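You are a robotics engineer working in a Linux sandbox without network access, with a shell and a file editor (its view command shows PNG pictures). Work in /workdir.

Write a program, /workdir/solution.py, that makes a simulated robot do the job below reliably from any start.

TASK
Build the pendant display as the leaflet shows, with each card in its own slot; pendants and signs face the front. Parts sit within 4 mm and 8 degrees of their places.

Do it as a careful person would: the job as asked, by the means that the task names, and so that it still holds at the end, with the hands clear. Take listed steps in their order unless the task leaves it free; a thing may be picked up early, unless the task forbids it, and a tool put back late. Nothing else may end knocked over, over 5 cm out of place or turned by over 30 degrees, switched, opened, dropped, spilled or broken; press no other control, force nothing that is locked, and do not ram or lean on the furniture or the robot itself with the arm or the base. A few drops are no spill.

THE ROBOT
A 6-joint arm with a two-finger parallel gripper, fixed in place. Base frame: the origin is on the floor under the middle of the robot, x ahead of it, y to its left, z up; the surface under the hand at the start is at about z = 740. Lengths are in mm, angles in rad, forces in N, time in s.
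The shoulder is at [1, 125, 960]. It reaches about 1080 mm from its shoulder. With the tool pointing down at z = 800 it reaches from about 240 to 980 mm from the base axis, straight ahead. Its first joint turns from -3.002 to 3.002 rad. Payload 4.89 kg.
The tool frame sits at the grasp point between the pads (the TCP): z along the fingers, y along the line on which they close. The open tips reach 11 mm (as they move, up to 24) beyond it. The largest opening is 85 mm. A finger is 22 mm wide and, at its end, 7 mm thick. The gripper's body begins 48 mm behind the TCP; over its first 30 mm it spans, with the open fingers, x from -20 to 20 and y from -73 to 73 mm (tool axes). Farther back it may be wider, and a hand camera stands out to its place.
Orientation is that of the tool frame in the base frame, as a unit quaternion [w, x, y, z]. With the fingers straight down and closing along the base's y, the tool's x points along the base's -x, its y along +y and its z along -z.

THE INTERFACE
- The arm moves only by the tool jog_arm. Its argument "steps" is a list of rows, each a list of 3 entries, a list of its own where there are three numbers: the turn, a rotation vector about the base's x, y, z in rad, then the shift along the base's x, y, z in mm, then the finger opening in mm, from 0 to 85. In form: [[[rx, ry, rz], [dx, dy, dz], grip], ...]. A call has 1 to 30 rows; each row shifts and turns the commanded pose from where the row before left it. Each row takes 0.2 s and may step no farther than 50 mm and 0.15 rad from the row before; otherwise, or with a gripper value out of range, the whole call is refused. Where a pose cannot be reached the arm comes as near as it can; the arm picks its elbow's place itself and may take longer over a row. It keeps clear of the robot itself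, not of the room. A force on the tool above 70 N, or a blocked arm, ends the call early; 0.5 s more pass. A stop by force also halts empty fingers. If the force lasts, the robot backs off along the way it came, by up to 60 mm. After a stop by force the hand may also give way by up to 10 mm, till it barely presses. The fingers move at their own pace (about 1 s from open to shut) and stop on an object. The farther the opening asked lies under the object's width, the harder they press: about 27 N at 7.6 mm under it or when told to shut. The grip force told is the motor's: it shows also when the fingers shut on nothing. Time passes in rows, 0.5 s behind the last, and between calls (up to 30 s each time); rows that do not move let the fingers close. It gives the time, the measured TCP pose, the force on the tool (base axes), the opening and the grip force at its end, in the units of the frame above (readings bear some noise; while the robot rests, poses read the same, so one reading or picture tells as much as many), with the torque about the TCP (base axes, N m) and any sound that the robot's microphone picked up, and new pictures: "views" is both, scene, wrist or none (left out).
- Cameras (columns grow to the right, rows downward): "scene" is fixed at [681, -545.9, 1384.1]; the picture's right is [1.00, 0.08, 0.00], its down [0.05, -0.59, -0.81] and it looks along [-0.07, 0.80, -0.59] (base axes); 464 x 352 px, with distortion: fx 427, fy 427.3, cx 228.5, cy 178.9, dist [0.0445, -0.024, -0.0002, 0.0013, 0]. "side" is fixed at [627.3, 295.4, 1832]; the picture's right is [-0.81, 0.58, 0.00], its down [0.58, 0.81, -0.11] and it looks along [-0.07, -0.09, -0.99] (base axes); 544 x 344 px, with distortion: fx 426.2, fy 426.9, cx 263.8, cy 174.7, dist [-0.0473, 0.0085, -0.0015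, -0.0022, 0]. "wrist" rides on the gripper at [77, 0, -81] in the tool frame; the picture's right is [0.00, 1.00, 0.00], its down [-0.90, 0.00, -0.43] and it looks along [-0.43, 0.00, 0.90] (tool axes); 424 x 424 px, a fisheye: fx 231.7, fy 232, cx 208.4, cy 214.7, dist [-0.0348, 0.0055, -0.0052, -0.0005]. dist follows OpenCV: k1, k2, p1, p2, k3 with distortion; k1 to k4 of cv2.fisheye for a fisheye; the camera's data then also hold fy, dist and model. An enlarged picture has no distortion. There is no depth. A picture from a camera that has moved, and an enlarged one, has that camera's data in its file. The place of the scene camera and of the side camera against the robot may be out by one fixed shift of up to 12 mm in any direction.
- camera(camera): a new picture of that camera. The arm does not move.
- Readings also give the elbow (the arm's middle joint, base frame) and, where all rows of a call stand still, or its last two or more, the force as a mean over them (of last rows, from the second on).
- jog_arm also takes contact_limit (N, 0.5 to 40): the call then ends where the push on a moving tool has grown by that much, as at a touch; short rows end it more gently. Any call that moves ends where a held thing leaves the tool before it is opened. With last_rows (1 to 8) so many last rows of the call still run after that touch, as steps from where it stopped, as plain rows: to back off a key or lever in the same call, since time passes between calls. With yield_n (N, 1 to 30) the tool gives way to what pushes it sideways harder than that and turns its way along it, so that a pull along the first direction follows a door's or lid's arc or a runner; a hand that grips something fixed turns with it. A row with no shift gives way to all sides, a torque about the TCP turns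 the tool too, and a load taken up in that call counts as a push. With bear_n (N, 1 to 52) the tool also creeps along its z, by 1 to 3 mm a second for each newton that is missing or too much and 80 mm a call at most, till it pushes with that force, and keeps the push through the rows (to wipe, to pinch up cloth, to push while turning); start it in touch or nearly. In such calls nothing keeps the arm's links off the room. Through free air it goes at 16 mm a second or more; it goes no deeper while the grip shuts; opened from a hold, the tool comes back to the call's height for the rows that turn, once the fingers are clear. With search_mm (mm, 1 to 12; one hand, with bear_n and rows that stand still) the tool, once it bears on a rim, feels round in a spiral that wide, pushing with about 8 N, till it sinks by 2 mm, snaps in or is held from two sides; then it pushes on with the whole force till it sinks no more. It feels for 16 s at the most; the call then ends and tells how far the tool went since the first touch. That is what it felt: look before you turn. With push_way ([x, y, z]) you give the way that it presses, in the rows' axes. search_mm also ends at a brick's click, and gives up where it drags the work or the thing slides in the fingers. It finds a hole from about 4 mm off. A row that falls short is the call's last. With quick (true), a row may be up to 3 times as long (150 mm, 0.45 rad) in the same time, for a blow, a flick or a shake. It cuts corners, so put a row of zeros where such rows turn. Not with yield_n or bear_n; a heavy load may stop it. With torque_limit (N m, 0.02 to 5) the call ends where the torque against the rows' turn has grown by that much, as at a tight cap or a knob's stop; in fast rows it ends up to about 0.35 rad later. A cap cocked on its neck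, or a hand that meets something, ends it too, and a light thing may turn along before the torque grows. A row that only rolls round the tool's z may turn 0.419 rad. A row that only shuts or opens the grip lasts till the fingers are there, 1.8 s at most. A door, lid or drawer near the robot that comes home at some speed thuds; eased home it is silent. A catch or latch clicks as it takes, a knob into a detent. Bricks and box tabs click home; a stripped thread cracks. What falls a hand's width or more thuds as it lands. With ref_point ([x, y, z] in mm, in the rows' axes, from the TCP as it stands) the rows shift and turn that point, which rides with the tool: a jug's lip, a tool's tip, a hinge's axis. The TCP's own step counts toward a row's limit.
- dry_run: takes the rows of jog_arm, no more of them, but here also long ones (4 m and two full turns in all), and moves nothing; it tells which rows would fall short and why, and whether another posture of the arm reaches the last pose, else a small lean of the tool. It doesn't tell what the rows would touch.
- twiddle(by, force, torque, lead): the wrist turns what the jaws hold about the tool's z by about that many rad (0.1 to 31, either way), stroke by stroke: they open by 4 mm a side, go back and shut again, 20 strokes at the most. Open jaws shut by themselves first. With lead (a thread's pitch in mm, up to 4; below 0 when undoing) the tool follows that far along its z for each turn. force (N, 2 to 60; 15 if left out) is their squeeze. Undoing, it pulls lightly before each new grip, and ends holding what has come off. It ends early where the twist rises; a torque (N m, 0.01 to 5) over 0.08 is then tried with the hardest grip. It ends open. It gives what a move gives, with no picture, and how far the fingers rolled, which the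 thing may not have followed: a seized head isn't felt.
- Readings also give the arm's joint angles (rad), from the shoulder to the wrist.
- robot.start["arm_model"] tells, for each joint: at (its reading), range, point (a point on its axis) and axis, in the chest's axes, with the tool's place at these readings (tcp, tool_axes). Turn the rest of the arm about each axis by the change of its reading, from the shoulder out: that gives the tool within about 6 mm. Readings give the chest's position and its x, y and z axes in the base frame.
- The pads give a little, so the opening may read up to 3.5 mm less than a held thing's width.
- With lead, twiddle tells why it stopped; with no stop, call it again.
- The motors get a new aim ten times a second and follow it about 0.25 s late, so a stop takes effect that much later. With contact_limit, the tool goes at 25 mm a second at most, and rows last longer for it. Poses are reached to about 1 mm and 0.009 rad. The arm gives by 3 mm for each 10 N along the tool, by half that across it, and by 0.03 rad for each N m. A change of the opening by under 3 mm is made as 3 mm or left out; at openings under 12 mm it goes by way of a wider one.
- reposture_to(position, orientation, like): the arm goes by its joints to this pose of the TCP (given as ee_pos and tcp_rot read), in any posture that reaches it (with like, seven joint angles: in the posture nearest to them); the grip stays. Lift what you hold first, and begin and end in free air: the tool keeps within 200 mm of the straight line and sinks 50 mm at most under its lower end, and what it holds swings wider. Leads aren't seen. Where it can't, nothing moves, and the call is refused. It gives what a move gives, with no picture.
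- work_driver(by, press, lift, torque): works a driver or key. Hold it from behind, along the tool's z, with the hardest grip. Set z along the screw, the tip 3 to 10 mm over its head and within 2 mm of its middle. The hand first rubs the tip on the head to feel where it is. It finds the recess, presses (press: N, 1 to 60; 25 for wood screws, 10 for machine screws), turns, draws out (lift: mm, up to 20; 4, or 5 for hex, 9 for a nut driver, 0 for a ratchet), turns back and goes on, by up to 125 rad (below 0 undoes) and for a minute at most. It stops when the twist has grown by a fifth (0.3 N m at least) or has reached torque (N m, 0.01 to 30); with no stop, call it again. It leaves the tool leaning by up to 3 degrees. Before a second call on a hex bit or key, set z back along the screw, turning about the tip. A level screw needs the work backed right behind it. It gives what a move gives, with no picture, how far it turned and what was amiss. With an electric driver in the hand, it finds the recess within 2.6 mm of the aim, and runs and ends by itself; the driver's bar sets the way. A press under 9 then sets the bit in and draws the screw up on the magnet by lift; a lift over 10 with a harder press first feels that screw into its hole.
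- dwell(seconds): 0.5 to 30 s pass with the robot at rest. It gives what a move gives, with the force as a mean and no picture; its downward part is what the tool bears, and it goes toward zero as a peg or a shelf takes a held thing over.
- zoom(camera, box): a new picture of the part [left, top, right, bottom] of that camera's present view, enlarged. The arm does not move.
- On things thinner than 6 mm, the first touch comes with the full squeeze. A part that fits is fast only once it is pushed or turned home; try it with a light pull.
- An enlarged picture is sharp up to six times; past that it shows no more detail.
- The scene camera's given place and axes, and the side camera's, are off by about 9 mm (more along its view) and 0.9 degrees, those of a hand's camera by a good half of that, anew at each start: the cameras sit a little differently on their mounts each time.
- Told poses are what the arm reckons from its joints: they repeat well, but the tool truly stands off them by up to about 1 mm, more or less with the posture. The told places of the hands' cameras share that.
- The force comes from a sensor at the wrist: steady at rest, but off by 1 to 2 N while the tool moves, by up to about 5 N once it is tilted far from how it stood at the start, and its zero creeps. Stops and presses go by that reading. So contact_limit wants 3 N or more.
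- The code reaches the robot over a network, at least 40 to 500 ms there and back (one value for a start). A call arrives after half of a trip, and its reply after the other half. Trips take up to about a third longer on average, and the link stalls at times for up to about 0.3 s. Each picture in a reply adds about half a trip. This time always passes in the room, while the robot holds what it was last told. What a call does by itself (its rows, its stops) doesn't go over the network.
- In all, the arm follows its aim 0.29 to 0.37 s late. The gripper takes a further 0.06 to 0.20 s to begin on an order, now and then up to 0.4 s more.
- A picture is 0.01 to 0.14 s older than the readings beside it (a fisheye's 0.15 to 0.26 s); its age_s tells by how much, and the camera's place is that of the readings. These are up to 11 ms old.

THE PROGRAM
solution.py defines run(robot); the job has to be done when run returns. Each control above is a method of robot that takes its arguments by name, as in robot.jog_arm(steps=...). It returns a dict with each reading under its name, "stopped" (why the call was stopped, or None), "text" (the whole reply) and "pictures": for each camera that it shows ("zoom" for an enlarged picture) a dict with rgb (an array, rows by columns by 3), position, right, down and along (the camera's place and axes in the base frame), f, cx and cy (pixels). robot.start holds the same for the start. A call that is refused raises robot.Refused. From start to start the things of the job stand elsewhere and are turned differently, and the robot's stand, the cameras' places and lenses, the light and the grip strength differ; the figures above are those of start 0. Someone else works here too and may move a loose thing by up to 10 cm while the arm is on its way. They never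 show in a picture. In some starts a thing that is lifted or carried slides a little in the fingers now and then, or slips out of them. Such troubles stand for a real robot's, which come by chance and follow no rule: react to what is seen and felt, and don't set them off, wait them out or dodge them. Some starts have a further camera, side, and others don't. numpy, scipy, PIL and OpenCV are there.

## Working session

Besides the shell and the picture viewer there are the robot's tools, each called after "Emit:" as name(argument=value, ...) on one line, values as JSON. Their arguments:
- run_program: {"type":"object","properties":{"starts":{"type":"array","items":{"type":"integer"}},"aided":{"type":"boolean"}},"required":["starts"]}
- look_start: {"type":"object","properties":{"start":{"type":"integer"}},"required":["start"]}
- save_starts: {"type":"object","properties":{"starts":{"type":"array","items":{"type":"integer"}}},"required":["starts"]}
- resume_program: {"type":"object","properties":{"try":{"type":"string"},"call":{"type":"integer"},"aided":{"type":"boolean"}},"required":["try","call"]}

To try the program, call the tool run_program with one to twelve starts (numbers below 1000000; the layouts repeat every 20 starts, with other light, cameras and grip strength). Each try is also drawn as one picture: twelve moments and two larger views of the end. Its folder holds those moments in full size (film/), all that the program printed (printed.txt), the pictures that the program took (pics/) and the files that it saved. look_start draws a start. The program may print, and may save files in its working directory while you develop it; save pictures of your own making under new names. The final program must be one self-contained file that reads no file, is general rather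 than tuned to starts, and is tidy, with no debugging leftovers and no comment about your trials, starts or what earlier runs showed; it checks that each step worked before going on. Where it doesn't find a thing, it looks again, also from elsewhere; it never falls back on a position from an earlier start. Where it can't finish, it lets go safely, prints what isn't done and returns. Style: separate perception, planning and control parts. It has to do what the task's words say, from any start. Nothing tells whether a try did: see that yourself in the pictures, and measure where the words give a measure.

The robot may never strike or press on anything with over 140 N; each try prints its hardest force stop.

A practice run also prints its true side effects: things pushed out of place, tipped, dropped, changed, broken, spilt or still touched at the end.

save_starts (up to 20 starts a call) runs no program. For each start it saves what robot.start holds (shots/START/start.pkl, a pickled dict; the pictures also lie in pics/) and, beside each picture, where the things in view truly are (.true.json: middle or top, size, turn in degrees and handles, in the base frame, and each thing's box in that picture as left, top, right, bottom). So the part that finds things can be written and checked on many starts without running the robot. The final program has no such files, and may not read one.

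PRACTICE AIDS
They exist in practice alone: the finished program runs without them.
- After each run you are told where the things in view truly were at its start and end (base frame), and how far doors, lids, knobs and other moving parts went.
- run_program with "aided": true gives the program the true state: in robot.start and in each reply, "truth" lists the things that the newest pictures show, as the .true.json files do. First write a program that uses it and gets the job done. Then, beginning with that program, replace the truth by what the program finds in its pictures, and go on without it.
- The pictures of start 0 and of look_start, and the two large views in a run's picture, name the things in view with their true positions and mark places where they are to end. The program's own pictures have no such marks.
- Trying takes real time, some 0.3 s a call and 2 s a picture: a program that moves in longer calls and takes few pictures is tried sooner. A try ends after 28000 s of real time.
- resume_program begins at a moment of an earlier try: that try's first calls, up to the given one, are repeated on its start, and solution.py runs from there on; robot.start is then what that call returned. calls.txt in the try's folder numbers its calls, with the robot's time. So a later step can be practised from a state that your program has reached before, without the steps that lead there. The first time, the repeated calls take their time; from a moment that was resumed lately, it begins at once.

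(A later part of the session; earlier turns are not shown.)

```bash
cd /workdir; cat src/40_planning.py src/45_grasps.py
```

```text
# ======================================================================
# Planning: what the arm can reach, and how it gets there untouched
# ======================================================================

class Chain:
    """The arm's kinematics, from the model that the robot gives of itself."""

    def __init__(self, start):
        model = start["arm_model"]
        chest = pose(start["chest position"], turn_of(np.array(start["chest axes"]).T))
        self.live = [i for i, axis in enumerate(model["axis"]) if np.any(axis)]
        self.zero, self.range = np.array(model["at"])[self.live], np.array(model["range"])[self.live]
        self.points = apply(chest, np.array(model["point"])[self.live])
        self.axes = unit(np.array(model["axis"])[self.live] @ chest[:3, :3].T)
        self.tool = chest @ pose(model["tcp"], turn_of(np.array(model["tool_axes"]).T))

    def forward(self, joints):
        """The tool's pose, and each joint's point and axis."""
        frame, points, axes = np.eye(4), [], []
        for point, axis, angle in zip(self.points, self.axes, joints - self.zero):
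            points.append(apply(frame, point))
            axes.append(frame[:3, :3] @ axis)
            link = pose(turn=axis * angle)
            link[:3, 3] = point - link[:3, :3] @ point
            frame = frame @ link
        return frame @ self.tool, np.array(points), np.array(axes)

    def solve(self, target, joints):
        """The joint angles for a pose that lie next to the given ones, limits aside; None if there are none."""
        for _ in range(30):
            tool, points, axes = self.forward(joints)
            error = step_between(tool, target) * [1, 1, 1, 300, 300, 300]
            if np.abs(error).max() < 1:
                return joints
            slopes = np.hstack([np.cross(axes, tool[:3, 3] - points), axes * 300]).T
            change = np.linalg.solve(slopes.T @ slopes + 25 * np.eye(len(joints)), slopes.T @ error)
            joints = joints + change / max(1, np.abs(change).max() / 0.4)
        return None

    def allows(self, joints, spare=0.06):
        """Whether these angles keep off the joints' ends, a stretched elbow and a flat wrist."""
        return (joints is not None and (joints > self.range[:, 0] + spare).all()
                and (joints < self.range[:, 1] - spare).all() and joints[2] > 0.3 and np.sin(joints[4]) > 0.3)

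    def posture(self, target):
        """The angles with which the arm reaches a pose in its usual posture, or None."""
        seed = self.zero.copy()
        seed[0] += wrap(np.arctan2(target[1, 3], target[0, 3]) - np.arctan2(self.tool[1, 3], self.tool[0, 3]))
        seed[-1] += turn_of(inverse(self.forward(seed)[0]) @ target)[2]
        joints = self.solve(target, seed)
        if joints is not None:
            joints[-1] = wrap(joints[-1])
        return joints if self.allows(joints, 0.1) else None

    def wrist_boxes(self, joints):
        return np.array([shift(*point) @ box(58, 58, 62) for point in self.forward(joints)[1][3:5]])


def tool_pose(position, direction, pitch=0.0):
    """The tool pointing down with its camera looking that way; pitch raises the camera's gaze."""
    return level(position, direction) @ spin(y=-pitch) @ POINTING_DOWN


def gaze(target, direction, slant, distance, low=0.0):
    """The tool's pose from which the camera sees a point, slanted from the vertical and low in its picture."""
    tool = tool_pose((0, 0, 0), direction, slant + low - 25.4 * DEG)
    sight = (level((0, 0, 0), direction) @ spin(y=-slant))[:3, 2]
    return shift(*(target + sight * distance - (tool @ CAMERA_IN_TOOL)[:3, 3])) @ tool


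def facing(tool):
    """The direction that the camera looks in, seen from above."""
    return np.arctan2(-tool[0, 1], tool[1, 1])


def line(start, end, stride=40.0):
    """Evenly spaced poses on the straight way between two poses, without the first."""
    step = step_between(start, end)
    count = int(np.ceil(max(np.linalg.norm(step[:3]) / stride, np.linalg.norm(step[3:]) / 0.12, 0.1)))
    return [stepped(start, step * (i + 1) / count) for i in range(count)]


def swing(start, end, turn):
    """Poses from start to end on which the tool turns about the vertical by turn; it starts and ends slowly."""
    rest = step_between(spin(z=turn) @ start, end)[3:]
    way = end[:3, 3] - start[:3, 3]
    count = int(np.ceil(1.5 * max(np.linalg.norm(way) / 45, (abs(turn) + np.linalg.norm(rest)) / 0.14, 0.1)))
    poses = []
    for part in (np.arange(count) + 1) / count:
        part = part * part * (3 - 2 * part)
        frame = spin(z=turn * (part - 1)) @ spin(*rest * part) @ spin(z=turn) @ start
        frame[:3, 3] = start[:3, 3] + way * part
        poses.append(frame)
    return poses


def sweep_clearance(poses, moving, obstacles):
    """The least gap between boxes that ride with the tool through these poses and the obstacles."""
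    return clearance((np.array(poses)[:, None] @ moving).reshape(-1, 4, 4), obstacles)


def drawn_in(chain, frame):
    """A pose that lies a little nearer to the shoulder, if this one is so far out that the arm can't rise there."""
    outward = (frame[:3, 3] - chain.points[0]) * (1, 1, 0)
    return [shift(*-110 * unit(outward)) @ frame] if np.linalg.norm(outward) > 780 else []


def plan_legs(chain, joints, start, end, moving, high, low):
    """A route that clears the obstacles high; near the end of the arm's reach, the obstacles low will do."""
    first, last = drawn_in(chain, start), drawn_in(chain, end)
    for before, after in {(0, 0): 0, (len(first), 0): 0, (0, len(last)): 0, (len(first), len(last)): 0}:
        route, angles = [start], joints
        for goal, obstacles in [(f, low) for f in first[:before]] + [(f, high) for f in last[:after] or [end]] + [(end, low)] * after:
            leg = plan_route(chain, angles, route[-1], goal, moving, obstacles)
            if not leg:
                break
            route, angles = route + leg, functools.reduce(lambda angles, frame: chain.solve(frame, angles), leg, angles)
        else:
            return route[1:]
    return None


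def plan_route(chain, joints, start, end, moving, obstacles):
    """Up and across, as low as leaves room above everything, to a pose over the end. None if there is no such way."""
    near = wrap(facing(end) - facing(start))
    wanted = min(18, max(sweep_clearance([start, end], moving, obstacles) - 3, 2))
    for turn in (near, near - np.copysign(2 * np.pi, near)):
        for height in np.arange(min(start[2, 3], end[2, 3]), TABLE_HEIGHT + 520, 15):
            first, last = (shift(z=max(height - frame[2, 3], 0)) @ frame for frame in (start, end))
            across = swing(first, last, turn)
            dense = [p for a, b in zip([first] + across, across) for p in line(a, b, 15)]
            short = np.linalg.norm(step_between(start, end) * [1, 1, 0, 150, 150, 150]) < 25
            if sweep_clearance(dense, moving, obstacles) < (wanted if short else 18):
                continue
            route = line(start, first) + across
            angles, fine = joints, True
            for frame in route + line(last, end):
                angles = chain.solve(frame, angles)
                fine = chain.allows(angles, 0.02)
                if not fine or clearance(chain.wrist_boxes(angles), obstacles) < 5:
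                    break
            else:
                return route
            if not fine:
                break
    return None



# ======================================================================
# Planning: how to grip a part, and by which moves it gets to its seat
# ======================================================================

SPARE = 12.0        # how much wider than a part the fingers open
HOVER = 45.0        # how far from a part the fingertips stop for a look

Move = collections.namedtuple("Move", "cost part start grip place")
Drag = collections.namedtuple("Drag", "cost part tool way")


class Grip:
    """One way to hold a part, as the tool's pose in the part's frame.

    The fingers come through the origin of face, along its z, close along its y and reach bite deep.
    """

    def __init__(self, shape, cost, face, width, bite, way, pitch):
        depth = bite - 11 * abs(np.sin(pitch))
        self.tool = face @ tool_pose((0, 0, -depth), way, pitch) @ shift(z=-fingertip(width))
        self.width, self.cost, self.standoff = width, cost, bite + HOVER
        self.by_edges = bite < 4
        self.regular = face[2, 2] > 0.9 and abs(pitch) < 25 * DEG
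        self.gap = clearance(self.tool @ hand_boxes(width + SPARE), shape.boxes)


def holds_of(shape):
    """Where the fingers can close on a part: cost, face, width and bite."""
    def face(quarter, x):
        frame = shift(*shape.middle) @ spin(x=quarter * np.pi / 2) @ shift(x, 0, shape.half[2 - quarter % 2])
        return frame, 2 * shape.half[1 + quarter % 2]

    def upright_strip(x, z, width):
        return [(shift(x, 0, z) @ spin(z=turn) @ spin(y=np.pi / 2) @ shift(z=shape.half[1]), width)
                for turn in (np.pi / 2, -np.pi / 2)]

    if shape is SIDE:
        return ([(0, *face(0, 20), 86), (4, *face(0, 54), 40), (4, *face(2, 20), 25)]
                + [(0, *strip, 11) for place in ((54, 105, 16), (54, 90, 16), (36, 62, 52)) for strip in upright_strip(*place)])
    if shape is RAIL:
        return [(abs(x) / 40 + (13 - bite) / 2, *face(quarter, x), bite) for quarter in range(4)
                for x in (0, -30, 30, -60, 60, -90, 90, -122, 122) for bite in (13, 9, 5)]
    edge = 2 * shape.half[1] - 0.8
    if shape is CARD:
        return ([(0, *face(0, 0), 12)] + [(2, shift(22 * x, 0, 51) @ spin(y=x * np.pi / 2), 2, 12) for x in (-1, 1)]
                + [(0, *strip, edge) for z in (48, 34) for strip in upright_strip(0, z, 44)])
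    places, bites = ((0, -25, 25, -60, 60, -100, 100), (16,)) if shape is HEADER else ((0, -15, 15, -30, 30), (12, 8))
    return [(abs(x) / 20 + (quarter % 2 == 0) * (bites[0] - bite) / 4, *face(quarter, x), bite)
            for quarter in range(4) for x in places for bite in ((edge,) if quarter % 2 else bites)]


@functools.cache
def grips_of(shape):
    pitches = (0, 10, 20, 30) if shape is RAIL else (0, 10, 20, 30, 45, 60)
    grips = [Grip(shape, cost + (2 if shape is SIDE and way else 0), face, width, bite, way, pitch * DEG)
             for cost, face, width, bite in holds_of(shape) for way in (0, np.pi)
             for pitch in sorted({sign * pitch for pitch in pitches for sign in (1, -1)})]
    return [grip for grip in grips if grip.gap > 0.5]


def plumb(part):
    """The pose that a part takes when the fingers close on it: a plate that leans in a slot is set straight."""
    if part.shape not in PLATES or part.pose[2, 2] < np.cos(8 * DEG) or abs(part.pose[2, 0]) > 0.02:
        return part.pose
    return level(apply(part.pose, (0, 0, SOCKET / 2)), heading(part.pose)) @ shift(z=-SOCKET / 2)


def stood(shape, turn):
    """The pose of a part that is turned like this, with its middle over the origin and its lowest point there."""
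    frame = turn @ shift(*-shape.middle)
    return shift(z=-apply(frame, shape.corners)[:, 2].min()) @ frame


def tipped(place, half_width, half_height, past):
    """The ways to let a rail go on one of its long edges, that far past the balance, so that it rolls into a place."""
    angle, rest = np.arctan2(half_width, half_height) - past, place.pose
    for side in (-1, 1):
        edge = level(apply(rest, RAIL.middle), heading(rest)) @ shift(0, side * half_width, -half_height)
        short = inverse(rest) @ edge @ spin(x=-side * angle) @ inverse(edge) @ rest
        yield Place(place.board, place.frame, short=short, cost=place.cost)


def staging_places(world, part):
    """Where a part can be set down on its way to its seat: upright, half way there, and lying flat."""
    shape, tray = part.shape, world.tray
    others = boxes_of(world.bodies([part, *world.boards]))
    sideways = 50 if shape is RAIL else 80
    lanes = [(tray, x, y) for x in (0, -sideways, sideways) for y in (-80, -25, 0, 26, 52, 78, 104)]
    lanes += [(world.base, x, 0) for x in (0, -50, 50) if shape is SIDE]
    long_slot = [(tray, x, LONG_SLOT_Y) for x in (0, -50, 50, -100, 100)]

    def places(sites, turns, depth=0.0):
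        found = []
        for (board, x, y), turn, eighth in itertools.product(sites, turns, range(0, 8, 4 if depth else 1)):
            frame = level((x, y, BOARD - depth), eighth * np.pi / 4) @ stood(shape, turn)
            gap = clearance(board.pose @ frame @ shape.boxes, others)
            beyond = np.abs(apply(frame, shape.corners)[:, :2]).max(0) - board.shape.half[:2] + 4
            if gap > 6 and beyond[1] < 0 and beyond[0] < 45 * (shape is RAIL):
                inset = (board.shape.half[:2] - np.abs((x, y))).min()
                cost = 60 / gap + 2 * (beyond[0] > 0) + (0 if depth else (70 / inset) ** 2)
                found.append(Place(board, frame, depth, cost=cost))
        return found

    upright, on_faces = [np.eye(4)], [spin(x=np.pi / 2), spin(x=-np.pi / 2)]
    if shape is SIDE:
        return [places(lanes, upright), places(lanes, on_faces)]
    if shape is CARD:
        return [places([(world.rack, *slot) for slot in RACK_SLOTS], upright, SOCKET), places(lanes, on_faces)]
    if shape is RAIL:
        standing, lying = places(lanes, upright), places(lanes, on_faces)
        return [standing + [way for place in standing for way in tipped(place, 12, 9, 15 * DEG)],
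                lying + [way for place in lying for way in tipped(place, 9, 12, 11 * DEG)],
                places(lanes, [spin(x=np.pi)])]
    return [places(long_slot, upright, SOCKET), places(long_slot, [spin(y=np.pi / 2), spin(y=-np.pi / 2)], SOCKET),
            places(lanes, on_faces)]


class MovePlanner:
    """Plans the moves of one part. Its layers of places begin with the seat; each next one is a move farther off.

    Without a seat, any place will do. grudges holds extra costs for grips and places that have failed.
    """

    def __init__(self, chain, world, part, seat, grudges):
        self.chain, self.world, self.part, self.seat, self.grudges = chain, world, part, seat, grudges
        self.grips, self.obstacles = grips_of(part.shape), world.obstacles([part])
        self.ceiling = world.ceiling([part]) + 20
        self.rooms, self.onward = {}, {}

    def staging(self):
        return staging_places(self.world, self.part)

    def layer(self, number):
        if number == 0:
            return [self.seat] if self.seat else []
        return self.staging[number - 1] if number <= len(self.staging) else []

    def room(self, frame, grip):
        """The hand's least gap while it comes and goes at a part in that pose; below zero if it can't."""
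        key = frame.tobytes(), grip
        if key not in self.rooms:
            tool = frame @ grip.tool
            back = tool @ shift(z=-grip.standoff)
            rise = max(self.ceiling - self.part.at(frame).corners[:, 2].min(), HOVER)
            opened, shut = hand_boxes(grip.width + SPARE), hand_boxes(grip.width)
            gap = min(sweep_clearance([tool] + line(tool, back, 15) + line(back, shift(z=rise) @ back, 25), opened,
                                      self.obstacles),
                      sweep_clearance([tool] + line(tool, shift(z=rise) @ tool, 12), shut, self.obstacles))
            for reach in (tool, tool @ shift(z=-HOVER), shift(z=min(rise, 100)) @ tool):
                joints = self.chain.posture(reach) if gap > 0 else None
                gap = -1 if joints is None else min(gap, clearance(self.chain.wrist_boxes(joints), self.obstacles))
            self.rooms[key] = gap
        return self.rooms[key]

    def strains(self, frame, steepest):
        """For each grip, the cost of how far the tool leans at a part in that pose."""
        leans = np.arccos(np.clip(-np.array([grip.tool[:3, 2] for grip in self.grips]) @ frame[2, :3], -1, 1))
        return np.where(leans < steepest, leans / (12 * DEG) + (leans / (20 * DEG)) ** 2, np.inf)

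    def leads_on(self, place, number):
        if place not in self.onward:
            self.onward[place] = (number == 0 or not self.seat
                                  or any(self.move(place.pose, nearer, hasty=True) for nearer in range(number)))
        return self.onward[place]

    def move(self, start, number, hasty=False):
        """The cheapest move, or if hasty any, from a pose to a place of that layer from which the way goes on."""
        places = self.layer(number)
        if not places:
            return None
        goals = [place.handover for place in places]
        costs = np.array([self.strains(goal, place.steepest) + place.cost + self.grudges[place.frame.tobytes()]
                          + 0.1 * np.linalg.norm(step_between(start, goal)[3:]) for place, goal in zip(places, goals)])
        costs += self.strains(start, Place.steepest) + [grip.cost + self.grudges[grip] for grip in self.grips]
        best = None
        for row, column in zip(*np.unravel_index(np.argsort(costs, None, kind="stable"), costs.shape)):
            cost, place, grip = costs[row, column], places[row], self.grips[column]
            if cost >= (best.cost if best else np.inf) or best and hasty:
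                break
            gap = min(grip.gap + 2, self.room(start, grip) + 2 * grip.by_edges)
            if gap >= 0.5 + 2 * grip.by_edges and self.onward.get(place, True):
                gap = min(gap, self.room(goals[row], grip) + 2 * grip.by_edges)
                cost += 2 * max(3 - gap, 0)
                if gap >= 0.5 + 2 * grip.by_edges and (not best or cost < best.cost) and self.leads_on(place, number):
                    best = Move(cost, self.part, start, grip, place)
        return best


def plan_move(chain, world, parts, seat, grudges):
    """The first move on the shortest way by which one of these parts gets to a seat, or None."""
    starts = []
    for part in parts:
        planner = MovePlanner(chain, world, part, seat, grudges)
        starts.append((planner, plumb(part)))
        if part.shape is RAIL:
            starts.append((planner, part.turned(spin(z=np.pi))))
    for number in range(4):
        moves = [move for move in (planner.move(start, number) for planner, start in starts) if move]
        if moves:
            return min(moves, key=lambda move: move.cost)
    return None


def plan_drag(chain, world, part, grudges):
    """How shut fingertips, pressed on a part that can't be gripped, best draw it into the open; or None."""
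    obstacles, hand, half = world.obstacles([part]), hand_boxes(0), part.shape.half
    top = np.abs(part.pose[2, :3]).argmax()
    normal = part.pose[:3, top] * np.sign(part.pose[2, top])
    along = max({0, 1, 2} - {top}, key=lambda axis: half[axis])
    points = [part.middle + normal * half[top] + part.pose[:3, along] * half[along] * share for share in (0, -0.4, 0.4, -0.8, 0.8)]
    points = [point for point in points if rays_hit(point, point - 2 * normal[None], part.boxes)[0]]
    snug = min(clearance(shift(z=3) @ part.boxes, obstacles), 0) - 1
    drags = []
    for eighth, length in itertools.product(range(8), (30, 55, 80)):
        way = spin(z=bearing(part.pose[:3, along]) + eighth * np.pi / 4)[:3, 0] * length
        if sweep_clearance([shift(*way * share + 3 * UP) for share in (0.25, 0.5, 0.75, 1)], part.boxes, obstacles) < snug:
            continue
        space = sweep_clearance([shift(*way + height * UP) for height in (25, 50, 75)], part.boxes, obstacles[1:])
        for (rank, point), quarter, pitch in itertools.product(enumerate(points), range(4), np.arange(-30, 31, 15) * DEG):
            tips = point + 11 * abs(np.sin(pitch)) * UP
            tool = tool_pose(tips, bearing(way) + quarter * np.pi / 2, pitch) @ shift(z=-fingertip(0))
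            cost = length / 20 - space / 2 + rank + abs(pitch) / (10 * DEG) + grudges["drag", eighth]
            drags.append((Drag(cost, part, tool, way), eighth))
    for drag, eighth in sorted(drags, key=lambda pair: pair[0].cost):
        end = shift(*drag.way) @ drag.tool
        poses = line(shift(z=150) @ drag.tool, drag.tool, 15) + line(drag.tool, end, 10) + line(end, shift(z=150) @ end, 15)
        if sweep_clearance(poses, hand, obstacles) > 0.5 and all(chain.posture(p) is not None for p in (poses[0], end)):
            grudges["drag", eighth] += 5
            return drag
    return None
```

```bash
cd /workdir; cat src/50_control.py src/55_survey.py
```

```text
# ======================================================================
# Control: the robot's calls, in terms of poses
# ======================================================================

PLAY = np.array([0.8, 0.8, 0.8, 0.006, 0.006, 0.006])   # how far the arm may rest from its aim


class Trouble(Exception):
    """A step did not go as planned."""


class Slip(Trouble):
    """The held part has left the fingers."""


class Arm:
    """Moves the tool through poses and takes pictures with the hand's camera."""

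    def __init__(self, robot):
        self.robot, self.reading = robot, robot.start
        self.chain = Chain(robot.start)
        self.grip = min(robot.start["opening"], 85.0)
        self.mount, self.bias = np.eye(4), np.zeros(6)
        self.held_width = 0.0
        self.wide = self.view(robot.start["pictures"]["wrist"])
        self.aim = self.tool

    @property
    def read_tool(self):
        w, x, y, z = self.reading["tcp_rot"]
        return pose(self.reading["ee_pos"], Rotation.from_quat([x, y, z, w]).as_rotvec())

    @property
    def tool(self):
        """The tool's pose, in keeping with the camera places that the pictures tell."""
        return stepped(self.read_tool, self.bias)

    @property
    def joints(self):
        return np.array(self.reading["joint angles"])[self.chain.live]

    @property
    def opening(self):
        return float(np.clip(max(self.reading["opening"], self.held_width), 0, 85))

    @property
    def force(self):
        return np.array(self.reading["force"])

    def follow(self, poses, rest=1, **options):
        """Goes through the poses; gives the reason if the robot stopped on the way."""
        rows, last = [], self.aim
        for frame in list(poses) + [poses[-1]] * rest:
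            step = step_between(last, frame)
            rows.append([step[3:].tolist(), step[:3].tolist(), float(self.grip)])
            last = frame
        for first in range(0, len(rows), 30):
            self.reading = self.robot.jog_arm(steps=rows[first:first + 30], **options)
            stop = self.reading["stopped"]
            if stop:
                note("STOP", stop[:58], self.force)  # dev
                break
        error = step_between(last, self.tool) * (np.linalg.norm(self.force) < 3)
        self.aim = self.stopped_aim(self.aim, last) if stop else stepped(last, error - np.clip(error, -PLAY, PLAY))
        if self.held_width and ("left the tool" in (stop or "") or not self.holds(self.held_width)):
            raise Slip("the part slipped out of the fingers")
        return stop

    def holds(self, width):
        """Whether the shut fingers have something that wide between them."""
        return max(width - 5, 0.4 * width) < self.reading["opening"] < width + 3

    def stopped_aim(self, start, end):
        """After a touch the robot's aim stays on the line it was following; after other stops it is the tool."""
        if "on the row's line" not in self.reading["stopped"]:
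            return self.tool
        way = step_between(start, end)
        return stepped(start, way * (step_between(start, self.tool)[:3] @ way[:3]) / (way[:3] @ way[:3] + 1e-9))

    def feel_to(self, goal, stride, limit):
        """Goes straight to a pose, and stops where the tool is pushed back."""
        return self.follow(line(self.aim, goal, stride), contact_limit=limit)

        self.grip = opening
        return self.follow([self.aim], rest=2)

    def view(self, picture):
        view = View(picture, self.mount, self.opening)
        self.bias = step_between(self.read_tool, view.tool)
        return view

    def photo(self):
        """The hand camera's whole picture."""
        return self.view(self.robot.camera(camera="wrist")["pictures"]["wrist"])

    def close_up(self, points):
        """An enlarged picture of the part of the view that holds these points."""
        pixels = self.wide.lens(apply(inverse(self.tool @ CAMERA_IN_TOOL @ self.mount), points))
        pixels = np.clip(pixels, 0, self.wide.size)
        low, high = pixels.min(0), pixels.max(0)
        half = np.clip((high - low).max() / 2 + 8, 36, 125)
        middle = np.clip((low + high) / 2, half, self.wide.size - half)
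        frame = [float(v) for v in np.r_[middle - half, middle + half]]
        return self.view(self.robot.zoom(camera="wrist", box=frame)["pictures"]["zoom"])

    def look(self, points):
        """Pictures of these points from where the hand is."""
        view = self.close_up(points)
        pixels = view.project(points)
        return [view] + ([self.photo()] if ((pixels < -20) | (pixels > view.size + 20)).any() else [])


class Pilot(Arm):
    """Takes the hand, and what it holds, through the room as it is known. A floor is a least height to keep."""

    def __init__(self, robot, world):
        super().__init__(robot)
        self.world = world
        self.held = self.grasp = None

    def moving_boxes(self):
        hand = hand_boxes(max(self.grip, self.opening))
        return np.concatenate([hand, inverse(self.grasp) @ self.held.shape.boxes]) if self.held else hand

    def route_to(self, goal, floor):
        high, low = (self.world.obstacles([self.held], height) for height in (floor, 25))
        return plan_legs(self.chain, self.joints, self.aim, goal, self.moving_boxes(), high, low)

    def fly(self, route):
        stop = self.follow(route)
        if stop:
            raise Trouble(f"the arm was stopped on its way ({stop})")

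    def travel_over(self, goal):
        """Goes to a pose above the goal. What it holds is carried low; the empty hand stays over everything."""
        high = [] if self.held else [self.world.ceiling() - self.world.table]
        route = next(filter(None, (self.route_to(goal, floor) for floor in high + [25.0])), None)
        if not route:
            raise Trouble("there is no free way for the arm")
        self.fly(route)

    def visit(self, goals, floor):
        """Goes to the first of these poses that is free and within reach. Tells whether there was one."""
        obstacles = self.world.obstacles([self.held], min(floor, 150))
        for goal in goals:
            route = clearance(goal @ self.moving_boxes(), obstacles) > 10 and self.route_to(goal, floor)
            if route:
                self.fly(route + line(route[-1], goal))
                return True
        return False

    def look_at(self, target, direction, slant, distance, floor=60.0, low=0):
        """Turns the camera on a point, from about that direction. Tells whether it could."""
        return self.visit([gaze(target, direction + turn, (slant + more) * DEG, distance + back, low * DEG)
                           for back in (0, 70) for turn in (0, -0.4, 0.4, -0.8, 0.8) for more in (0, 12, -12)], floor)


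# ======================================================================
# Perception: where to look, at the start and whenever something is amiss
# ======================================================================

class Surveyor:
    """Keeps the world up to date, moving the camera as needed."""

    def __init__(self, pilot, world, scene_picture):
        self.pilot, self.world = pilot, world
        origin, sight = np.array(scene_picture["position"]), np.array(scene_picture["along"])
        self.centre = origin + sight * (TABLE_HEIGHT - origin[2]) / sight[2]

    def pictures(self, target, looks, floor, points=None, low=0):
        """One picture, enlarged if points are given, for each (direction, slant, distance) within reach."""
        return [self.pilot.photo() if points is None else self.pilot.close_up(points)
                for look in looks if self.pilot.look_at(target, *look, floor, low)]

    # ---- finding everything

    def survey(self):
        """Finds all things. Where one is missing, it looks again from other places."""
        for turn in (0.0, 0.45, -0.45):
            self.world.forget()
            try:
                return self.survey_from(turn)
            except Trouble as trouble:
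                print(f"Looking again: {trouble}.")
        raise Trouble("not all parts could be found")

    def survey_from(self, turn):
        pilot, world = self.pilot, self.world
        outward = bearing(self.centre)
        sideways = np.array([-np.sin(outward), np.cos(outward), 0])
        wide = [view for offset in (300, 0, -300)
                for view in self.pictures(self.centre + offset * sideways, [(outward + turn, 25, 470)], 280)]
        if not wide:
            raise Trouble("the table is out of reach")
        self.find_boards(wide, world.boards)
        base = world.base
        looks = [(bearing(base.middle) + turn + side * DEG, slant, 370) for side, slant in ((-95, 12), (95, 20), (0, 42))]
        close = self.pictures(base.middle, looks, 190, base.corners)
        wide.append(pilot.photo())
        if len(close) < 2:
            raise Trouble("the base is out of reach")
        pilot.mount = calibrate(close, base)
        note("mount", twist(pilot.mount), [round(support([v], base, ()), 2) for v in close])  # dev
        if support(close, base, ()) < 0.5:
            raise Trouble("the base is not to be seen")
        world.table = base.pose[2, 3]
        for view in wide:
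            view.mount = pilot.mount
        top = self.find_boards(wide, [world.tray, world.rack])
        world.leaflet.pose = top.find(LEAFLET_CLUES, world.table, FULL_TURN)[0][1] @ LEAFLET_LEAN
        wide += self.pictures(world.tray.middle, [(bearing(world.tray.middle) + turn, 10, 360)], 190)
        self.read_tray(wide)
        rails = find_rails(wide + close, TopView(wide, self.centre, 600), world.bodies(), world.table, 3)
        if len(rails) < 3:
            raise Trouble("a rail is missing")
        world.parts += rails
        self.read_rack(wide)
        self.calibrate_closely(close)
        for rail in rails:
            note("rail pattern", pattern(wide, rail, world.bodies()))  # dev
            if (rail.pose[2, 2] < 0.99 or pattern(wide, rail, world.bodies()) < 0.05) and not self.examine(rail):
                raise Trouble("a rail is missing")

    def find_boards(self, views, boards):
        top = TopView(views, self.centre, 600)
        for board in boards:
            board.pose = top.find(BOARD_CLUES[board.name], self.world.table, HALF_TURN)[0][1]
        return top

    def read_board(self, views, board, contents, reach, play):
        """Finds which way round a board stands, by the parts (name, shape, pose on it) that it should hold.

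        The board may be off by reach, and each part on it by play.
        """
        def parts_at(frame):
            return [Body(name, shape, frame @ place) for name, shape, place in contents]

        scene, fits = self.world.bodies([board]), []
        for frame in (board.pose, board.pose @ spin(z=np.pi)):
            group = joined([board.at(frame)] + parts_at(frame), frame)
            search(views, group, scene, resting(group, reach, 0, 0, 0.06), 3.5)
            guess = board.at(group.pose)
            locate(views, guess, scene + parts_at(guess.pose), 5)
            parts = parts_at(guess.pose)
            fits.append((np.mean([locate(views, part, [guess] + parts, play) for part in parts]), guess.pose, parts))
        fit, board.pose, parts = max(fits, key=lambda fit: fit[0])
        note(board.name, [round(fit[0], 2) for fit in fits])  # dev
        if fit < 0.45:
            raise Trouble(f"the {board.name} does not hold its parts")
        self.world.parts += parts
        return parts

    def read_tray(self, views):
        sides = [("side", SIDE, shift(*slot, BOARD - SOCKET)) for slot in TRAY_SLOTS]
        header = "header", HEADER, level((0, LONG_SLOT_Y, BOARD - SOCKET), np.pi)
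        self.read_board(views, self.world.tray, sides + [header], 30, 4)

    def read_rack(self, views):
        rack = self.world.rack
        contents = [("card", CARD, shift(*slot, BOARD - SOCKET)) for slot in RACK_SLOTS]
        contents.append(("nameplate", NAMEPLATE, shift(0, -110.5, 17)))
        *cards, _ = parts = self.read_board(views, rack, contents, 7, 0)
        fronts = []
        for side in (0, 0.25, -0.25):
            fronts += self.pictures(apply(rack.pose, (0, 16, 35)), [(heading(rack.pose) + np.pi / 2 + side, 38, 330)],
                                    60, apply(rack.pose, spots((-105, 105), (-120, 110), 50)))
            for part in parts:
                locate(fronts + views, part, self.world.bodies())
            if fronts and name_cards(fronts, cards, views[1].table_colour) == 0:
                return
        if not fronts:
            raise Trouble("the cards can't be seen from their front")

    def calibrate_closely(self, views):
        """Looks at one spot of the base from as near as the work is done, from all sides."""
        pilot, world, base = self.pilot, self.world, self.world.base
        others = boxes_of(world.bodies([base]))
        x = max((-1, 1), key=lambda x: clearance(base.pose @ box((60 * x, 145 * x), 85, (20, 150))[None], others, 200))
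        spot = apply(base.pose, (95 * x, -45, BOARD))
        for turn in np.arange(4) * np.pi / 2:
            if pilot.visit([tool_pose(spot + z * UP, heading(base.pose) + turn) for z in (75, 100, 130)], 25):
                views.append(pilot.close_up(spot + CORNERS * (60, 60, 0)))
        pilot.mount = adjust_mount(views, pilot.mount, base, world.bodies())
        note("mount", twist(pilot.mount), [round(support([v], base, world.bodies()), 2) for v in views])  # dev
        for body in world.bodies([base]):
            body.pose = shift(z=base.pose[2, 3] - world.table) @ body.pose
        world.table = base.pose[2, 3]

    # ---- measuring from where the hand is

    def fit_board(self, views, board, reach):
        """Fits a board within reach of its place, and takes what is on it along. Tells whether it is there."""
        world = self.world
        riders = world.riders(board, [self.pilot.held])
        members = [board] + [part for part in riders if reach > 20 or part in world.built and part.shape not in PLATES]
        group, scene = joined(members, board.pose), world.bodies(members + riders * (reach > 20))
        for spread, turn, cell in ((reach, 0.6, 5.0),) * (reach > 20) + ((min(reach, 6), 0.04, 1.0),) * (reach > 0):
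            search(views, group, scene, resting(group, spread, 0, 0, turn), cell)
        refine(views, {group: resting(group, 2.0, 0.4, 1e-5, 0.02)}, scene)
        fit, move = support(views, group, scene), group.pose @ inverse(board.pose)
        note(board.name, round(fit, 2), twist(inverse(board.pose) @ group.pose))  # dev
        if fit > 0.5:
            for body in [board] + riders:
                body.pose = move @ body.pose
        return fit > 0.5

    def fit_loose(self, part, reach):
        """Fits a part that is about to be gripped. Tells whether it is there."""
        world, rack = self.world, self.world.rack
        slot = min((shift(*slot, BOARD - SOCKET) for slot in RACK_SLOTS), key=lambda s: part.distance_to(rack.pose @ s))
        if part.shape is not CARD or part.distance_to(rack.pose @ slot) > 8:
            return locate(self.pilot.look(part.corners), part, world.bodies(), reach) > 0.45
        views = self.pilot.look(part.middle + CORNERS * (45, 45, 30))
        found = self.fit_board(views, rack, reach)
        part.pose = rack.pose @ slot @ CARD_LEAN
        refine(views, {part: (0.1, 0.3, 0.1, 0.01, 0.002, 0.005)}, world.bodies())
        note("card", round(support(views, part, world.bodies()), 2))  # dev
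        found = found and support(views, part, world.bodies()) > 0.3
        part.pose = rack.pose @ slot
        return found

    def fit_held(self, views, grasp, regular):
        """Finds how the held part sits in the fingers, which took it by that grasp."""
        pilot, part = self.pilot, self.pilot.held
        part.pose = pilot.tool @ inverse(grasp)
        pads = pilot.tool @ shift(z=fingertip(pilot.opening) - 4)
        group, scene = joined([part], pads), self.world.bodies([part])
        if not regular:
            search(views, group, scene, np.array([3, 0, 3, 0, 0.2, 0]), 1.5)
        elif part.shape is RAIL:
            search(views, group, scene, np.array([4, 0, 7, 0, 0.05, 0]), 1.0)
        refine(views, {group: SLACK[part.shape] if regular else (1.5, 0.5, 1.5, 0.02, 0.04, 0.02)}, scene)
        note("held", round(support(views, group, scene), 2), twist(inverse(pads) @ group.pose))  # dev
        part.pose = group.pose @ inverse(pads) @ part.pose
        pilot.grasp = inverse(part.pose) @ pilot.tool

    # ---- checking, and looking again

    def inspect(self, seats):
        """Looks at filled seats from the display's front, and empties those whose part is not right."""
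        world = self.world
        points = np.concatenate([seat.part.at(seat.pose).corners for seat in seats])
        middle = (points.min(0) + points.max(0)) / 2
        aside = -0.8 * np.sign(seats[0].frame[0, 3]) if seats[0].kind == "side" else 0.3
        look = heading(world.base.pose) + np.pi / 2 + aside, 42, 200 + 0.4 * np.linalg.norm(np.ptp(points, axis=0))
        views = self.pictures(middle, [look], 60, np.r_[points, middle + CORNERS * (55, 55, 10)], low=14)
        self.fit_board(views, world.base, 3)
        for seat, part in [(seat, seat.part) for seat in seats]:
            part.pose = part.likely = seat.pose
            fit = fit_seated(views, part, world.bodies())
            note("SEATED", seat.name, round(fit, 2), twist(inverse(seat.pose) @ part.pose))  # dev
            if fit < 0.45 or not seat.takes(part):
                seat.part, part.pose = None, seat.pose
                self.seek(part, [seat.pose])
                seat.takes(part)

    def seek(self, part, hints=()):
        """Makes sure of where a part is: where it is thought to be, or else wherever it can be found."""
        if not self.examine(part):
            self.find_again(part, hints)

    def examine(self, part):
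        """Looks closely at a part from both sides and finds which way round it is. Tells whether it is there."""
        across = part.pose[:3, 1 if abs(part.pose[2, 1]) < 0.7 else 2]
        looks = [(bearing(across) + turn + 0.35, 38, 230 + 0.5 * part.shape.half.max()) for turn in (0, np.pi)]
        views = self.pictures(part.middle, looks, 100, np.r_[part.corners, part.middle + CORNERS * 45], low=14)
        if len(views) < 2:
            views += self.pictures(part.middle, [(bearing(part.middle), 10, 300)], 100, part.corners, low=14)
        scene, fits = self.world.bodies([part]), []
        for quarter in range(2 if part.shape is RAIL else 1):
            guess = part.at(part.turned(spin(x=quarter * np.pi / 2)))
            search(views, guess, scene, np.array([4, 4, 4, 0, 0, 0]), 2.0)
            fits.append((settle(views, guess, scene), guess))
        fit, guess = max(fits, key=lambda fit: fit[0])
        note("examine", part.name, [round(f[0], 2) for f in fits], twist(inverse(part.pose) @ guess.pose))  # dev
        if fit > 0.55:
            orient(views, guess, scene, part.likely)
            part.pose = part.likely = guess.pose
        return fit > 0.55

    def refit(self, views):
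        """Brings the boards and the loose rails up to date, in case they have been moved."""
        world = self.world
        for board in world.boards:
            if sum(view.shows(view.project(board.middle)) for view in views) > 1:
                self.fit_board(views, board, 6) or self.fit_board(views, board, 110)
        for rail in world.loose:
            if rail.shape is RAIL and rail.pose is not None and rail is not self.pilot.held:
                guess = rail.at(rail.pose)
                if locate(views, guess, world.bodies([rail]), 14) > max(0.6, support(views, rail, world.bodies()) + 0.1):
                    rail.pose = guess.pose

    def look_round(self, target, turns, span=0.0):
        """Whole pictures of a place from several sides, and, if a span is given, enlarged ones of that much round it."""
        target, whole, enlarged = np.r_[target[:2], self.world.table + 15], [], []
        for turn, slant in turns:
            if self.pilot.look_at(target, bearing(target) + turn * DEG, slant, 330, 190, 14):
                whole.append(self.pilot.photo())
                if span:
                    enlarged.append(self.pilot.close_up(target + 20 * UP + CORNERS * (span, span, 20)))
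                    enlarged[-1].borrow_table_colour(whole[-1])
        self.refit(whole)
        return whole, enlarged

    def find_again(self, part, hints):
        """Finds a part that is not where it should be, looking from ever more sides. hints are likely poses."""
        last, views, wrong = part.at(part.pose), [], []
        for spread, turns in ((60, ((-100, 30), (0, 0), (0, 35), (100, 30))), (90, ((-50, 40), (50, 40), (180, 20))),
                              (140, ((-140, 35), (140, 35), (20, 10)))):
            part.pose = None
            whole, enlarged = self.look_round(last.middle, turns, 1.3 * spread * (part.shape.half.max() < 100))
            views = views[-2:] + whole
            for pictures, reach in ((enlarged, 0.7 * spread), (views, spread), (views, 0)):
                if len(pictures) < 2:
                    continue
                part.pose = None
                if reach:
                    guesses = Hunt(pictures, last, self.world.bodies(), self.world.table, reach).run(hints)
                guess = next((g for g in guesses if all(g.distance_to(frame) > 10 for frame in wrong)), guesses[0])
                part.pose, part.likely = guess.pose, last.pose
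                if self.examine(part):
                    return
                wrong += [guess.turned(spin(*np.pi * axis)) for axis in np.eye(4)[:, :3]]
        part.pose = None
        raise Trouble(f"the {part.name} can't be found")
```

```bash
cd /workdir; cat src/60_job.py; cat dev/hooks.py dev/inject.py dev/cards.py dev/sm2.py dev/lv.py
```

```text
# ======================================================================
# Control: picking a part up and setting it down
# ======================================================================

ENTRY = 9.0         # how far over the rim of its place a part is lined up
PROBES = [(0, 0), (0, -4.5), (0, 0), (-1.5, 0), (1.5, 0), (0, 1.3), (0, -1.3), (-3, 0), (3, 0), (-1.5, 1.3), (1.5, -1.3),
          (1.5, 1.3), (-1.5, -1.3), (-4.5, 0), (4.5, 0), (-6, 0), (6, 0)]


class Handler:
    """Carries out moves, by sight and by touch."""

    def __init__(self, pilot, surveyor):
        self.pilot, self.surveyor = pilot, surveyor

    def carry_out(self, move):
        """Takes the part to its place. If it won't go there, it is put back where it was."""
        pilot = self.pilot
        origin = self.pick(move)
        taken = pilot.grasp
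        for last_try in (False, True):
            try:
                self.align(move, taken)
                self.lower(move.place)
                return self.release(move.grip.width, move.grip.standoff)
            except Slip:
                raise
            except Trouble as trouble:
                note("TROUBLE", trouble)  # dev
                pilot.feel_to(shift(z=40) @ pilot.aim, 4.0, 15)
                if last_try:
                    pilot.travel_over(shift(z=30) @ origin)
                    raise
                self.surveyor.look_round(move.place.pose[:3, 3], ((-60, 15), (60, 15)))

    def pick(self, move):
        """Grips a part and lifts it. Gives the tool's pose at the grip."""
        pilot, part, grip = self.pilot, move.part, move.grip
        part.pose, pilot.grip = move.start, grip.width + SPARE
        hover = part.pose @ grip.tool @ shift(z=-grip.standoff)
        pilot.travel_over(hover)
        if pilot.aim[2, 3] > hover[2, 3] + 5 and pilot.feel_to(hover, 20.0, 8):
            raise Trouble(f"the hand met something on its way to the {part.name}")
        for reach in (6, 0):
            before = part.pose  # dev
            if not self.surveyor.fit_loose(part, reach):
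                raise Trouble(f"the {part.name} is not where it was")
            note("pick", part.name, twist(inverse(before) @ part.pose))  # dev
            if pilot.feel_to(shift(z=3 * grip.by_edges) @ plumb(part) @ grip.tool, 4.0, 6):
                raise Trouble(f"the fingers met something at the {part.name}")
        if grip.by_edges:
            self.touch_down(grip)
        pilot.set_grip(0)
        note("grip", pilot.reading["opening"], pilot.force)  # dev
        if not pilot.holds(grip.width):
            raise Trouble(f"the {part.name} is not between the fingers")
        origin, off = pilot.aim, twist(inverse(plumb(part) @ grip.tool) @ pilot.tool) * (1, 0, 1, 0, 1, 0)
        pilot.held, pilot.held_width, pilot.grasp = part, grip.width, grip.tool @ pose(off[:3], off[3:])
        if pilot.feel_to(shift(z=22) @ pilot.tool, 2.0, 15):
            raise Trouble(f"the {part.name} does not come free")
        return origin

    def touch_down(self, grip):
        """Feels for what a thin part lies on, and backs off as far as the fingertips advance when they shut."""
        pilot = self.pilot
        advance = fingertip(grip.width) - fingertip(grip.width + SPARE)
        if pilot.feel_to(shift(z=-advance - 7) @ pilot.aim, 0.8, 3):
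            note("touch", pilot.tool[2, 3], pilot.aim[2, 3], pilot.force)  # dev
            pilot.follow([pilot.aim @ shift(z=-0.8 * advance)])

    def align(self, move, taken):
        """Brings the held part over its place, seeing both in the same pictures."""
        pilot, part, place = self.pilot, move.part, move.place

        def entry(height=ENTRY):
            return shift(*place.way * (place.depth + height)) @ place.handover

        pilot.travel_over(entry(ENTRY + 12) @ pilot.grasp)
        for attempt in range(4):
            part.pose = pilot.tool @ inverse(pilot.grasp)
            goal = part.at(place.handover).corners
            feet = goal[:, 2] < goal[:, 2].min() + 6
            views = pilot.look(np.r_[part.corners, goal[feet].mean(0) + CORNERS * (40, 40, 10)])
            if not self.surveyor.fit_board(views, place.board, 0 if attempt else 5) and not attempt:
                raise Trouble(f"the {place.board.name} is not where it was")
            self.surveyor.fit_held(views, taken, move.grip.regular)
            miss = np.abs((part.corners - part.at(entry()).corners)[feet, :2]).max()
            note("miss", round(miss, 2), twist(inverse(entry()) @ part.pose))  # dev
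            if attempt and miss < (0.9 if place.depth else 3):
                break
            if attempt:
                pilot.aim = stepped(pilot.aim, 0.6 * step_between(pilot.aim, pilot.tool))
            if pilot.feel_to(entry() @ pilot.grasp, 4.0, 6):
                raise Trouble(f"the {part.name} met something over its place")

    def lower(self, place):
        """Lowers the part till it stops. Where it lands on a slot's rim, it is lifted and tried a little aside."""
        pilot, part, way = self.pilot, self.pilot.held, place.way
        goal, start, slide = part.at(place.handover), pilot.aim, 0.0
        across = goal.pose[:3, 1]
        for x, y in PROBES if place.depth else PROBES[:1]:
            above = shift(*np.cross(across, way) * x + across * y) @ start
            pilot.follow(line(pilot.aim, shift(*way * ((start - pilot.aim)[:3, 3] @ way)) @ pilot.aim, 8) + [above])
            for limit in (6, 18):
                touched = pilot.feel_to(shift(*-way * (ENTRY + place.depth + 5)) @ above, 1.4, limit)
                part.pose = pilot.tool @ inverse(pilot.grasp)
                height = (part.middle - goal.middle) @ way
                note("down", (x, y), bool(touched), twist(inverse(goal.pose) @ part.pose), round(height, 1), pilot.force)  # dev
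                if part.shape in PLATES or not 1.8 < height < place.depth - 2:
                    break
            if height < slide + (place.leeway if place.depth else 8):
                part.pose = part.likely = place.pose
                return
            slide = max(slide, height - place.depth)
        raise Trouble(f"the {part.name} does not go into its place")

    def release(self, width, standoff):
        """Opens the fingers and draws them off the part."""
        pilot = self.pilot
        pilot.held, pilot.held_width = None, 0.0
        pilot.set_grip(min(width + SPARE, 85.0))
        pilot.follow(line(pilot.aim, pilot.aim @ shift(z=-standoff), 8))

    def back_off(self):
        """After a trouble: sets a held part down on what is under it, lets go and draws the hand back."""
        pilot, part = self.pilot, self.pilot.held
        if part:
            pilot.held_width, width = 0.0, pilot.held_width
            if pilot.holds(width):
                height = part.at(pilot.tool @ inverse(pilot.grasp)).corners[:, 2].min() - pilot.world.table
                pilot.feel_to(shift(z=-height - 3) @ pilot.aim, 3.0, 5)
            part.pose = part.likely = pilot.tool @ inverse(pilot.grasp)
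        self.release(max(pilot.opening, pilot.grip - SPARE), HOVER + 15)

    def drag(self, drag):
        """Presses the shut fingertips on a part and draws it along."""
        pilot, part = self.pilot, drag.part
        pilot.grip = 0.0
        pilot.travel_over(shift(z=HOVER) @ drag.tool)
        if pilot.feel_to(shift(z=8) @ drag.tool, 4.0, 6) or not pilot.feel_to(shift(z=-8) @ drag.tool, 0.8, 3):
            raise Trouble(f"the {part.name} is not under the fingertips")
        pilot.follow([shift(z=-1.2) @ pilot.tool])
        note("drag", pilot.force, twist(inverse(drag.tool) @ pilot.tool))  # dev
        start = pilot.tool
        pilot.feel_to(shift(*drag.way) @ pilot.aim, 3.0, 15)
        note("dragged", pilot.force, twist(inverse(drag.tool) @ pilot.tool))  # dev
        part.pose = shift(*(pilot.tool - start)[:3, 3]) @ part.pose
        pilot.follow(line(pilot.aim, shift(z=HOVER) @ pilot.aim, 8))


# ======================================================================
# The job
# ======================================================================

class Builder:
    """Fills the seats in the leaflet's order."""

    STEPS = 16      # for one seat, at most

    def __init__(self, robot):
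        self.world = World()
        self.pilot = Pilot(robot, self.world)
        self.surveyor = Surveyor(self.pilot, self.world, robot.start["pictures"]["scene"])
        self.handler = Handler(self.pilot, self.surveyor)

    @property
    def empty_seats(self):
        return [seat for seat in self.world.seats if not seat.part]

    def build(self):
        """Builds the display, looks it over, and puts right what has been disturbed on the way."""
        self.surveyor.survey()
        for _ in range(3):
            while self.empty_seats:
                self.fill(self.empty_seats[0])
            plates = [seat for seat in self.world.seats if seat.part.shape in PLATES]
            for _, row in itertools.groupby(plates, lambda seat: seat.carriers):
                self.surveyor.inspect(list(row))
            if not self.empty_seats:
                return

    def next_step(self, seat, grudges):
        """A move or drag that helps to fill the seat. What lies where the display is built goes first."""
        world, chain = self.world, self.pilot.chain
        intruders = [part for part in world.loose if world.in_the_way(part)]
        fitting = [part for part in intruders or world.loose if part.name == seat.kind]
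        part = (fitting or intruders)[0]
        step = (plan_move(chain, world, fitting, seat, grudges) or plan_move(chain, world, intruders, None, grudges)
                or plan_drag(chain, world, part, grudges))
        if not step:
            raise Trouble(f"there is no room to grip the {part.name}")
        return step

    def fill(self, seat):
        grudges = collections.Counter()
        for number in range(1, self.STEPS + 1):
            self.attempt(self.next_step(seat, grudges), seat, grudges)
            if seat.part:
                return
            if number % 4 == 0:
                for rail in [part for part in self.world.loose if part.shape is RAIL]:
                    self.surveyor.seek(rail)
        raise Trouble(f"the {seat.name} does not get into its seat")

    def attempt(self, step, seat, grudges):
        """Carries out a move or a drag, and sees where the part has got to."""
        part, hints, find = step.part, [step.part.pose], self.surveyor.seek
        if isinstance(step, Move): note("MOVE", seat.name, part.name, round(step.cost, 1), type(step.place).__name__, twist(step.place.frame), twist(step.grip.tool))  # dev
        else: note("DRAG", part.name, step.cost, twist(step.tool), step.way)  # dev
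        try:
            if isinstance(step, Drag):
                self.handler.drag(step)
            else:
                hints.append(step.place.pose)
                grudges[step.place.frame.tobytes()] += 2 * (step.place is not seat)
                self.handler.carry_out(step)
                seat.part = part if step.place is seat else None
        except Trouble as trouble:
            print(f"{seat.name}: {trouble}.")
            note("TROUBLE", trouble)  # dev
            self.handler.back_off()
            if isinstance(trouble, Slip):
                find = self.surveyor.find_again
            elif isinstance(step, Move):
                grudges[step.grip] += 3
        if seat.part:
            self.surveyor.inspect([seat])
        else:
            find(part, hints)
            seat.takes(part)

    def finish(self):
        """Leaves the hand empty and above everything."""
        pilot = self.pilot
        if pilot.held:
            self.handler.back_off()
        rise = max(self.world.table + 260 - pilot.aim[2, 3], 0)
        pilot.follow(line(pilot.aim, shift(z=rise) @ pilot.aim, 20))


def run(robot):
    builder = Builder(robot)
    for stage in (builder.build, builder.finish):
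        try:
            stage()
        except (Trouble, robot.Refused) as trouble:
            print(f"Stopped: {trouble}.")
    missing = [seat.name for seat in builder.empty_seats]
    print("Not in place: " + ", ".join(missing) + "." if missing else "The display is built.")


# ---------------------------------------------------------------- dev hooks
import pickle, traceback
np.set_printoptions(precision=3, suppress=True, linewidth=200)
NOTES, LOG, CALLS = [], [], [0]
ORDER = lambda seats: seats


def note(*a):
    NOTES.append("[%d|%d] " % (CALLS[0], len(LOG) - 1) + " ".join(str(x) for x in a).replace("np.float64", "").replace("np.float32", ""))


_run, _Builder = run, Builder


class Spy:
    def __init__(self, robot):
        self.robot, self.start, self.Refused, self.builder, self.last = robot, robot.start, robot.Refused, None, {}

    def __getattr__(self, name):
        def call(**k):
            r = getattr(self.robot, name)(**k)
            CALLS[0] += 1
            for p in r["pictures"].values():
                b = self.builder
                bodies = [(x.name, [n for n, s in globals().items() if s is x.shape][0], x.pose.copy()) for x in b.world.bodies()]
                LOG.append(dict(p, rgb=cv2.imencode(".png", p["rgb"])[1], call=CALLS[0], mount=b.pilot.mount, opening=b.pilot.opening,
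                                bodies=bodies, held=b.pilot.held.name if b.pilot.held else None, grasp=b.pilot.grasp, truth=r.get("truth")))
            return r
        return call


def run(robot):
    spy = Spy(robot)
    global Builder

    class Builder(_Builder):
        def __init__(self, robot):
            super().__init__(robot)
            spy.builder = self
    try:
        _run(spy)
    except BaseException as e:
        note("CRASH", traceback.format_exc()[-900:])
        print("CRASH", repr(e))
    open("notes.txt", "w").write("\n".join(NOTES) + "\n")
    pickle.dump(LOG, open("log.pkl", "wb"))


import builtins
def print(*a):
    if not str(a[0]).endswith(": x."):
        builtins.print(*[str(x)[:90] for x in a])


# ---------------------------------------------------------------- dev: injected slips
CHANCE = {"side": 0.5, "rail": 0.4, "header": 1.0, "nameplate": 1.0, "card": 0.15}
SKIP = lambda i, seat: False
_fly = Pilot.fly
_rng = []
_seen = set()


def fly(self, route):
    if not _rng:
        _rng.append(np.random.default_rng(int(self.wide.rgb.sum())))
    rng, part = _rng[0], self.held
    if part and id(part) not in _seen:
        _seen.add(id(part))
        if rng.random() < CHANCE.get(part.name.split()[-1], 0):
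            n = max(int(rng.uniform(0.15, 1.0) * len(route)), 1)
            rows, last = [], self.aim
            for i, f in enumerate(route[:n]):
                st = step_between(last, f); last = f
                rows.append([st[3:].tolist(), st[:3].tolist(), 0.0 if i < n - 2 else min(self.held_width + 25.0, 85)])
            rows += [[[0, 0, 0], [0, 0, 0], min(self.held_width + 25.0, 85)]] * 2
            for i in range(0, len(rows), 30):
                self.reading = self.robot.jog_arm(steps=rows[i:i + 30])
            self.aim = self.tool
            self.reading = self.robot.jog_arm(steps=[[[0, 0, 0], [0, 0, 0], min(self.held_width + 25.0, 85)]] * 2)
            note("DROP", part.name, list(twist(self.tool @ inverse(self.grasp)).round(3)))
            raise Slip("x")
    _fly(self, route)


Pilot.fly = fly


# ---------------------------------------------------------------- dev: many card drops
CHANCE.update(side=0, rail=0, card=1.0, header=0)
_fill = Builder.fill


def fill(self, seat):
    try:
        _fill(self, seat)
    except Trouble as t:
        note("FAILED", seat.name, t)
        print("FAILED", seat.name, t)
        self.handler.back_off()
        self.world.seats.remove(seat)
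        self.world.parts[:] = [p for p in self.world.parts if p.pose is not None]
        for p in self.world.parts:
            if p.name == seat.kind and p not in self.world.built:
                p.name = "side"; self.world.in_the_way = lambda part, f=self.world.in_the_way, p=p: part is not p and f(part)


Builder.fill = fill
import sys,re
for d in sys.argv[1:]:
    print('==',d); line=''
    for l in open(d+'/notes.txt'):
        m=re.match(r'\[(\d+)\|(\d+)\] (\S+) ?(.*)',l)
        if not m:
            if l.strip(): line+=l[:200]
            continue
        k,r=m[3],m[4]; f=[float(x) for x in re.findall(r'-?\d+\.\d*',r)]
        if k=='DROP': line+='\n%s|%s DROP %s %s'%(m[1],m[2],r.split(' [')[0],[round(x) for x in f[:3]])
        elif k=='hunt': line+=' H%.2f%s'%(f[0],str([round(x) for x in f[1:4]]).replace(' ',''))
        elif k=='examine': line+=' E%.2f'%max(f[:-6])
        elif k=='MOVE' and (line.count('\n') or 'Place' in r) and ('Place' in r or f[0]>3): line+=' M(%s %.0f)'%('P' if 'Place' in r else 'S',f[0])
        elif k=='SEATED': line+=' ok' if f[0]>=0.45 else ' BAD%.2f'%f[0]
        elif k=='TROUBLE' and r!='x': line+='\n  %s|%s T:%s'%(m[1],m[2],r[:50])
        elif k in('FAILED','CRASH','DRAG','drag','dragged'): line+='\n  %s|%s %s %s'%(m[1],m[2],k,re.sub(' +',' ',r)[:110])
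        elif k=='down' and not r.startswith('(0, 0)'): line+=' p'
    print(line)
# usage: lv.py rundir "indices" cols scale [o]  (o: overlay the bodies as logged with the NEXT picture, p: as logged with this one)
exec(open('/workdir/dev/load.py').read())
def load(d):
    L=pickle.load(open(d+'/log.pkl','rb'))
    for e in L: e['rgb']=cv2.imdecode(e['rgb'],1)
    return L
def bodies(e): return [Body(n,globals()[s],p) for n,s,p in e['bodies']]
def vw(e): return View(e,e['mount'],e['opening'])
if __name__=='__main__' and len(sys.argv)>4:
    L=load(sys.argv[1]); idx=[i for i in eval(sys.argv[2]) if i<len(L)]; k=float(sys.argv[4]); ims=[]
    for i in idx:
        if len(sys.argv)>5:
            j=i
            if sys.argv[5]=='o':
                while j<len(L)-1 and L[j]['call']-L[i]['call']==j-i: j+=1
            ims.append(overlay(vw(L[i]),bodies(L[j]),k=k))
        else: ims.append(cv2.resize(bright(L[i]['rgb']),None,fx=k,fy=k,interpolation=cv2.INTER_CUBIC if k>1 else cv2.INTER_AREA))
    show([np.ascontiguousarray(i[::-1,::-1]) for i in ims],'/workdir/tmp/a.png',int(sys.argv[3]),1,idx,br=False)
```

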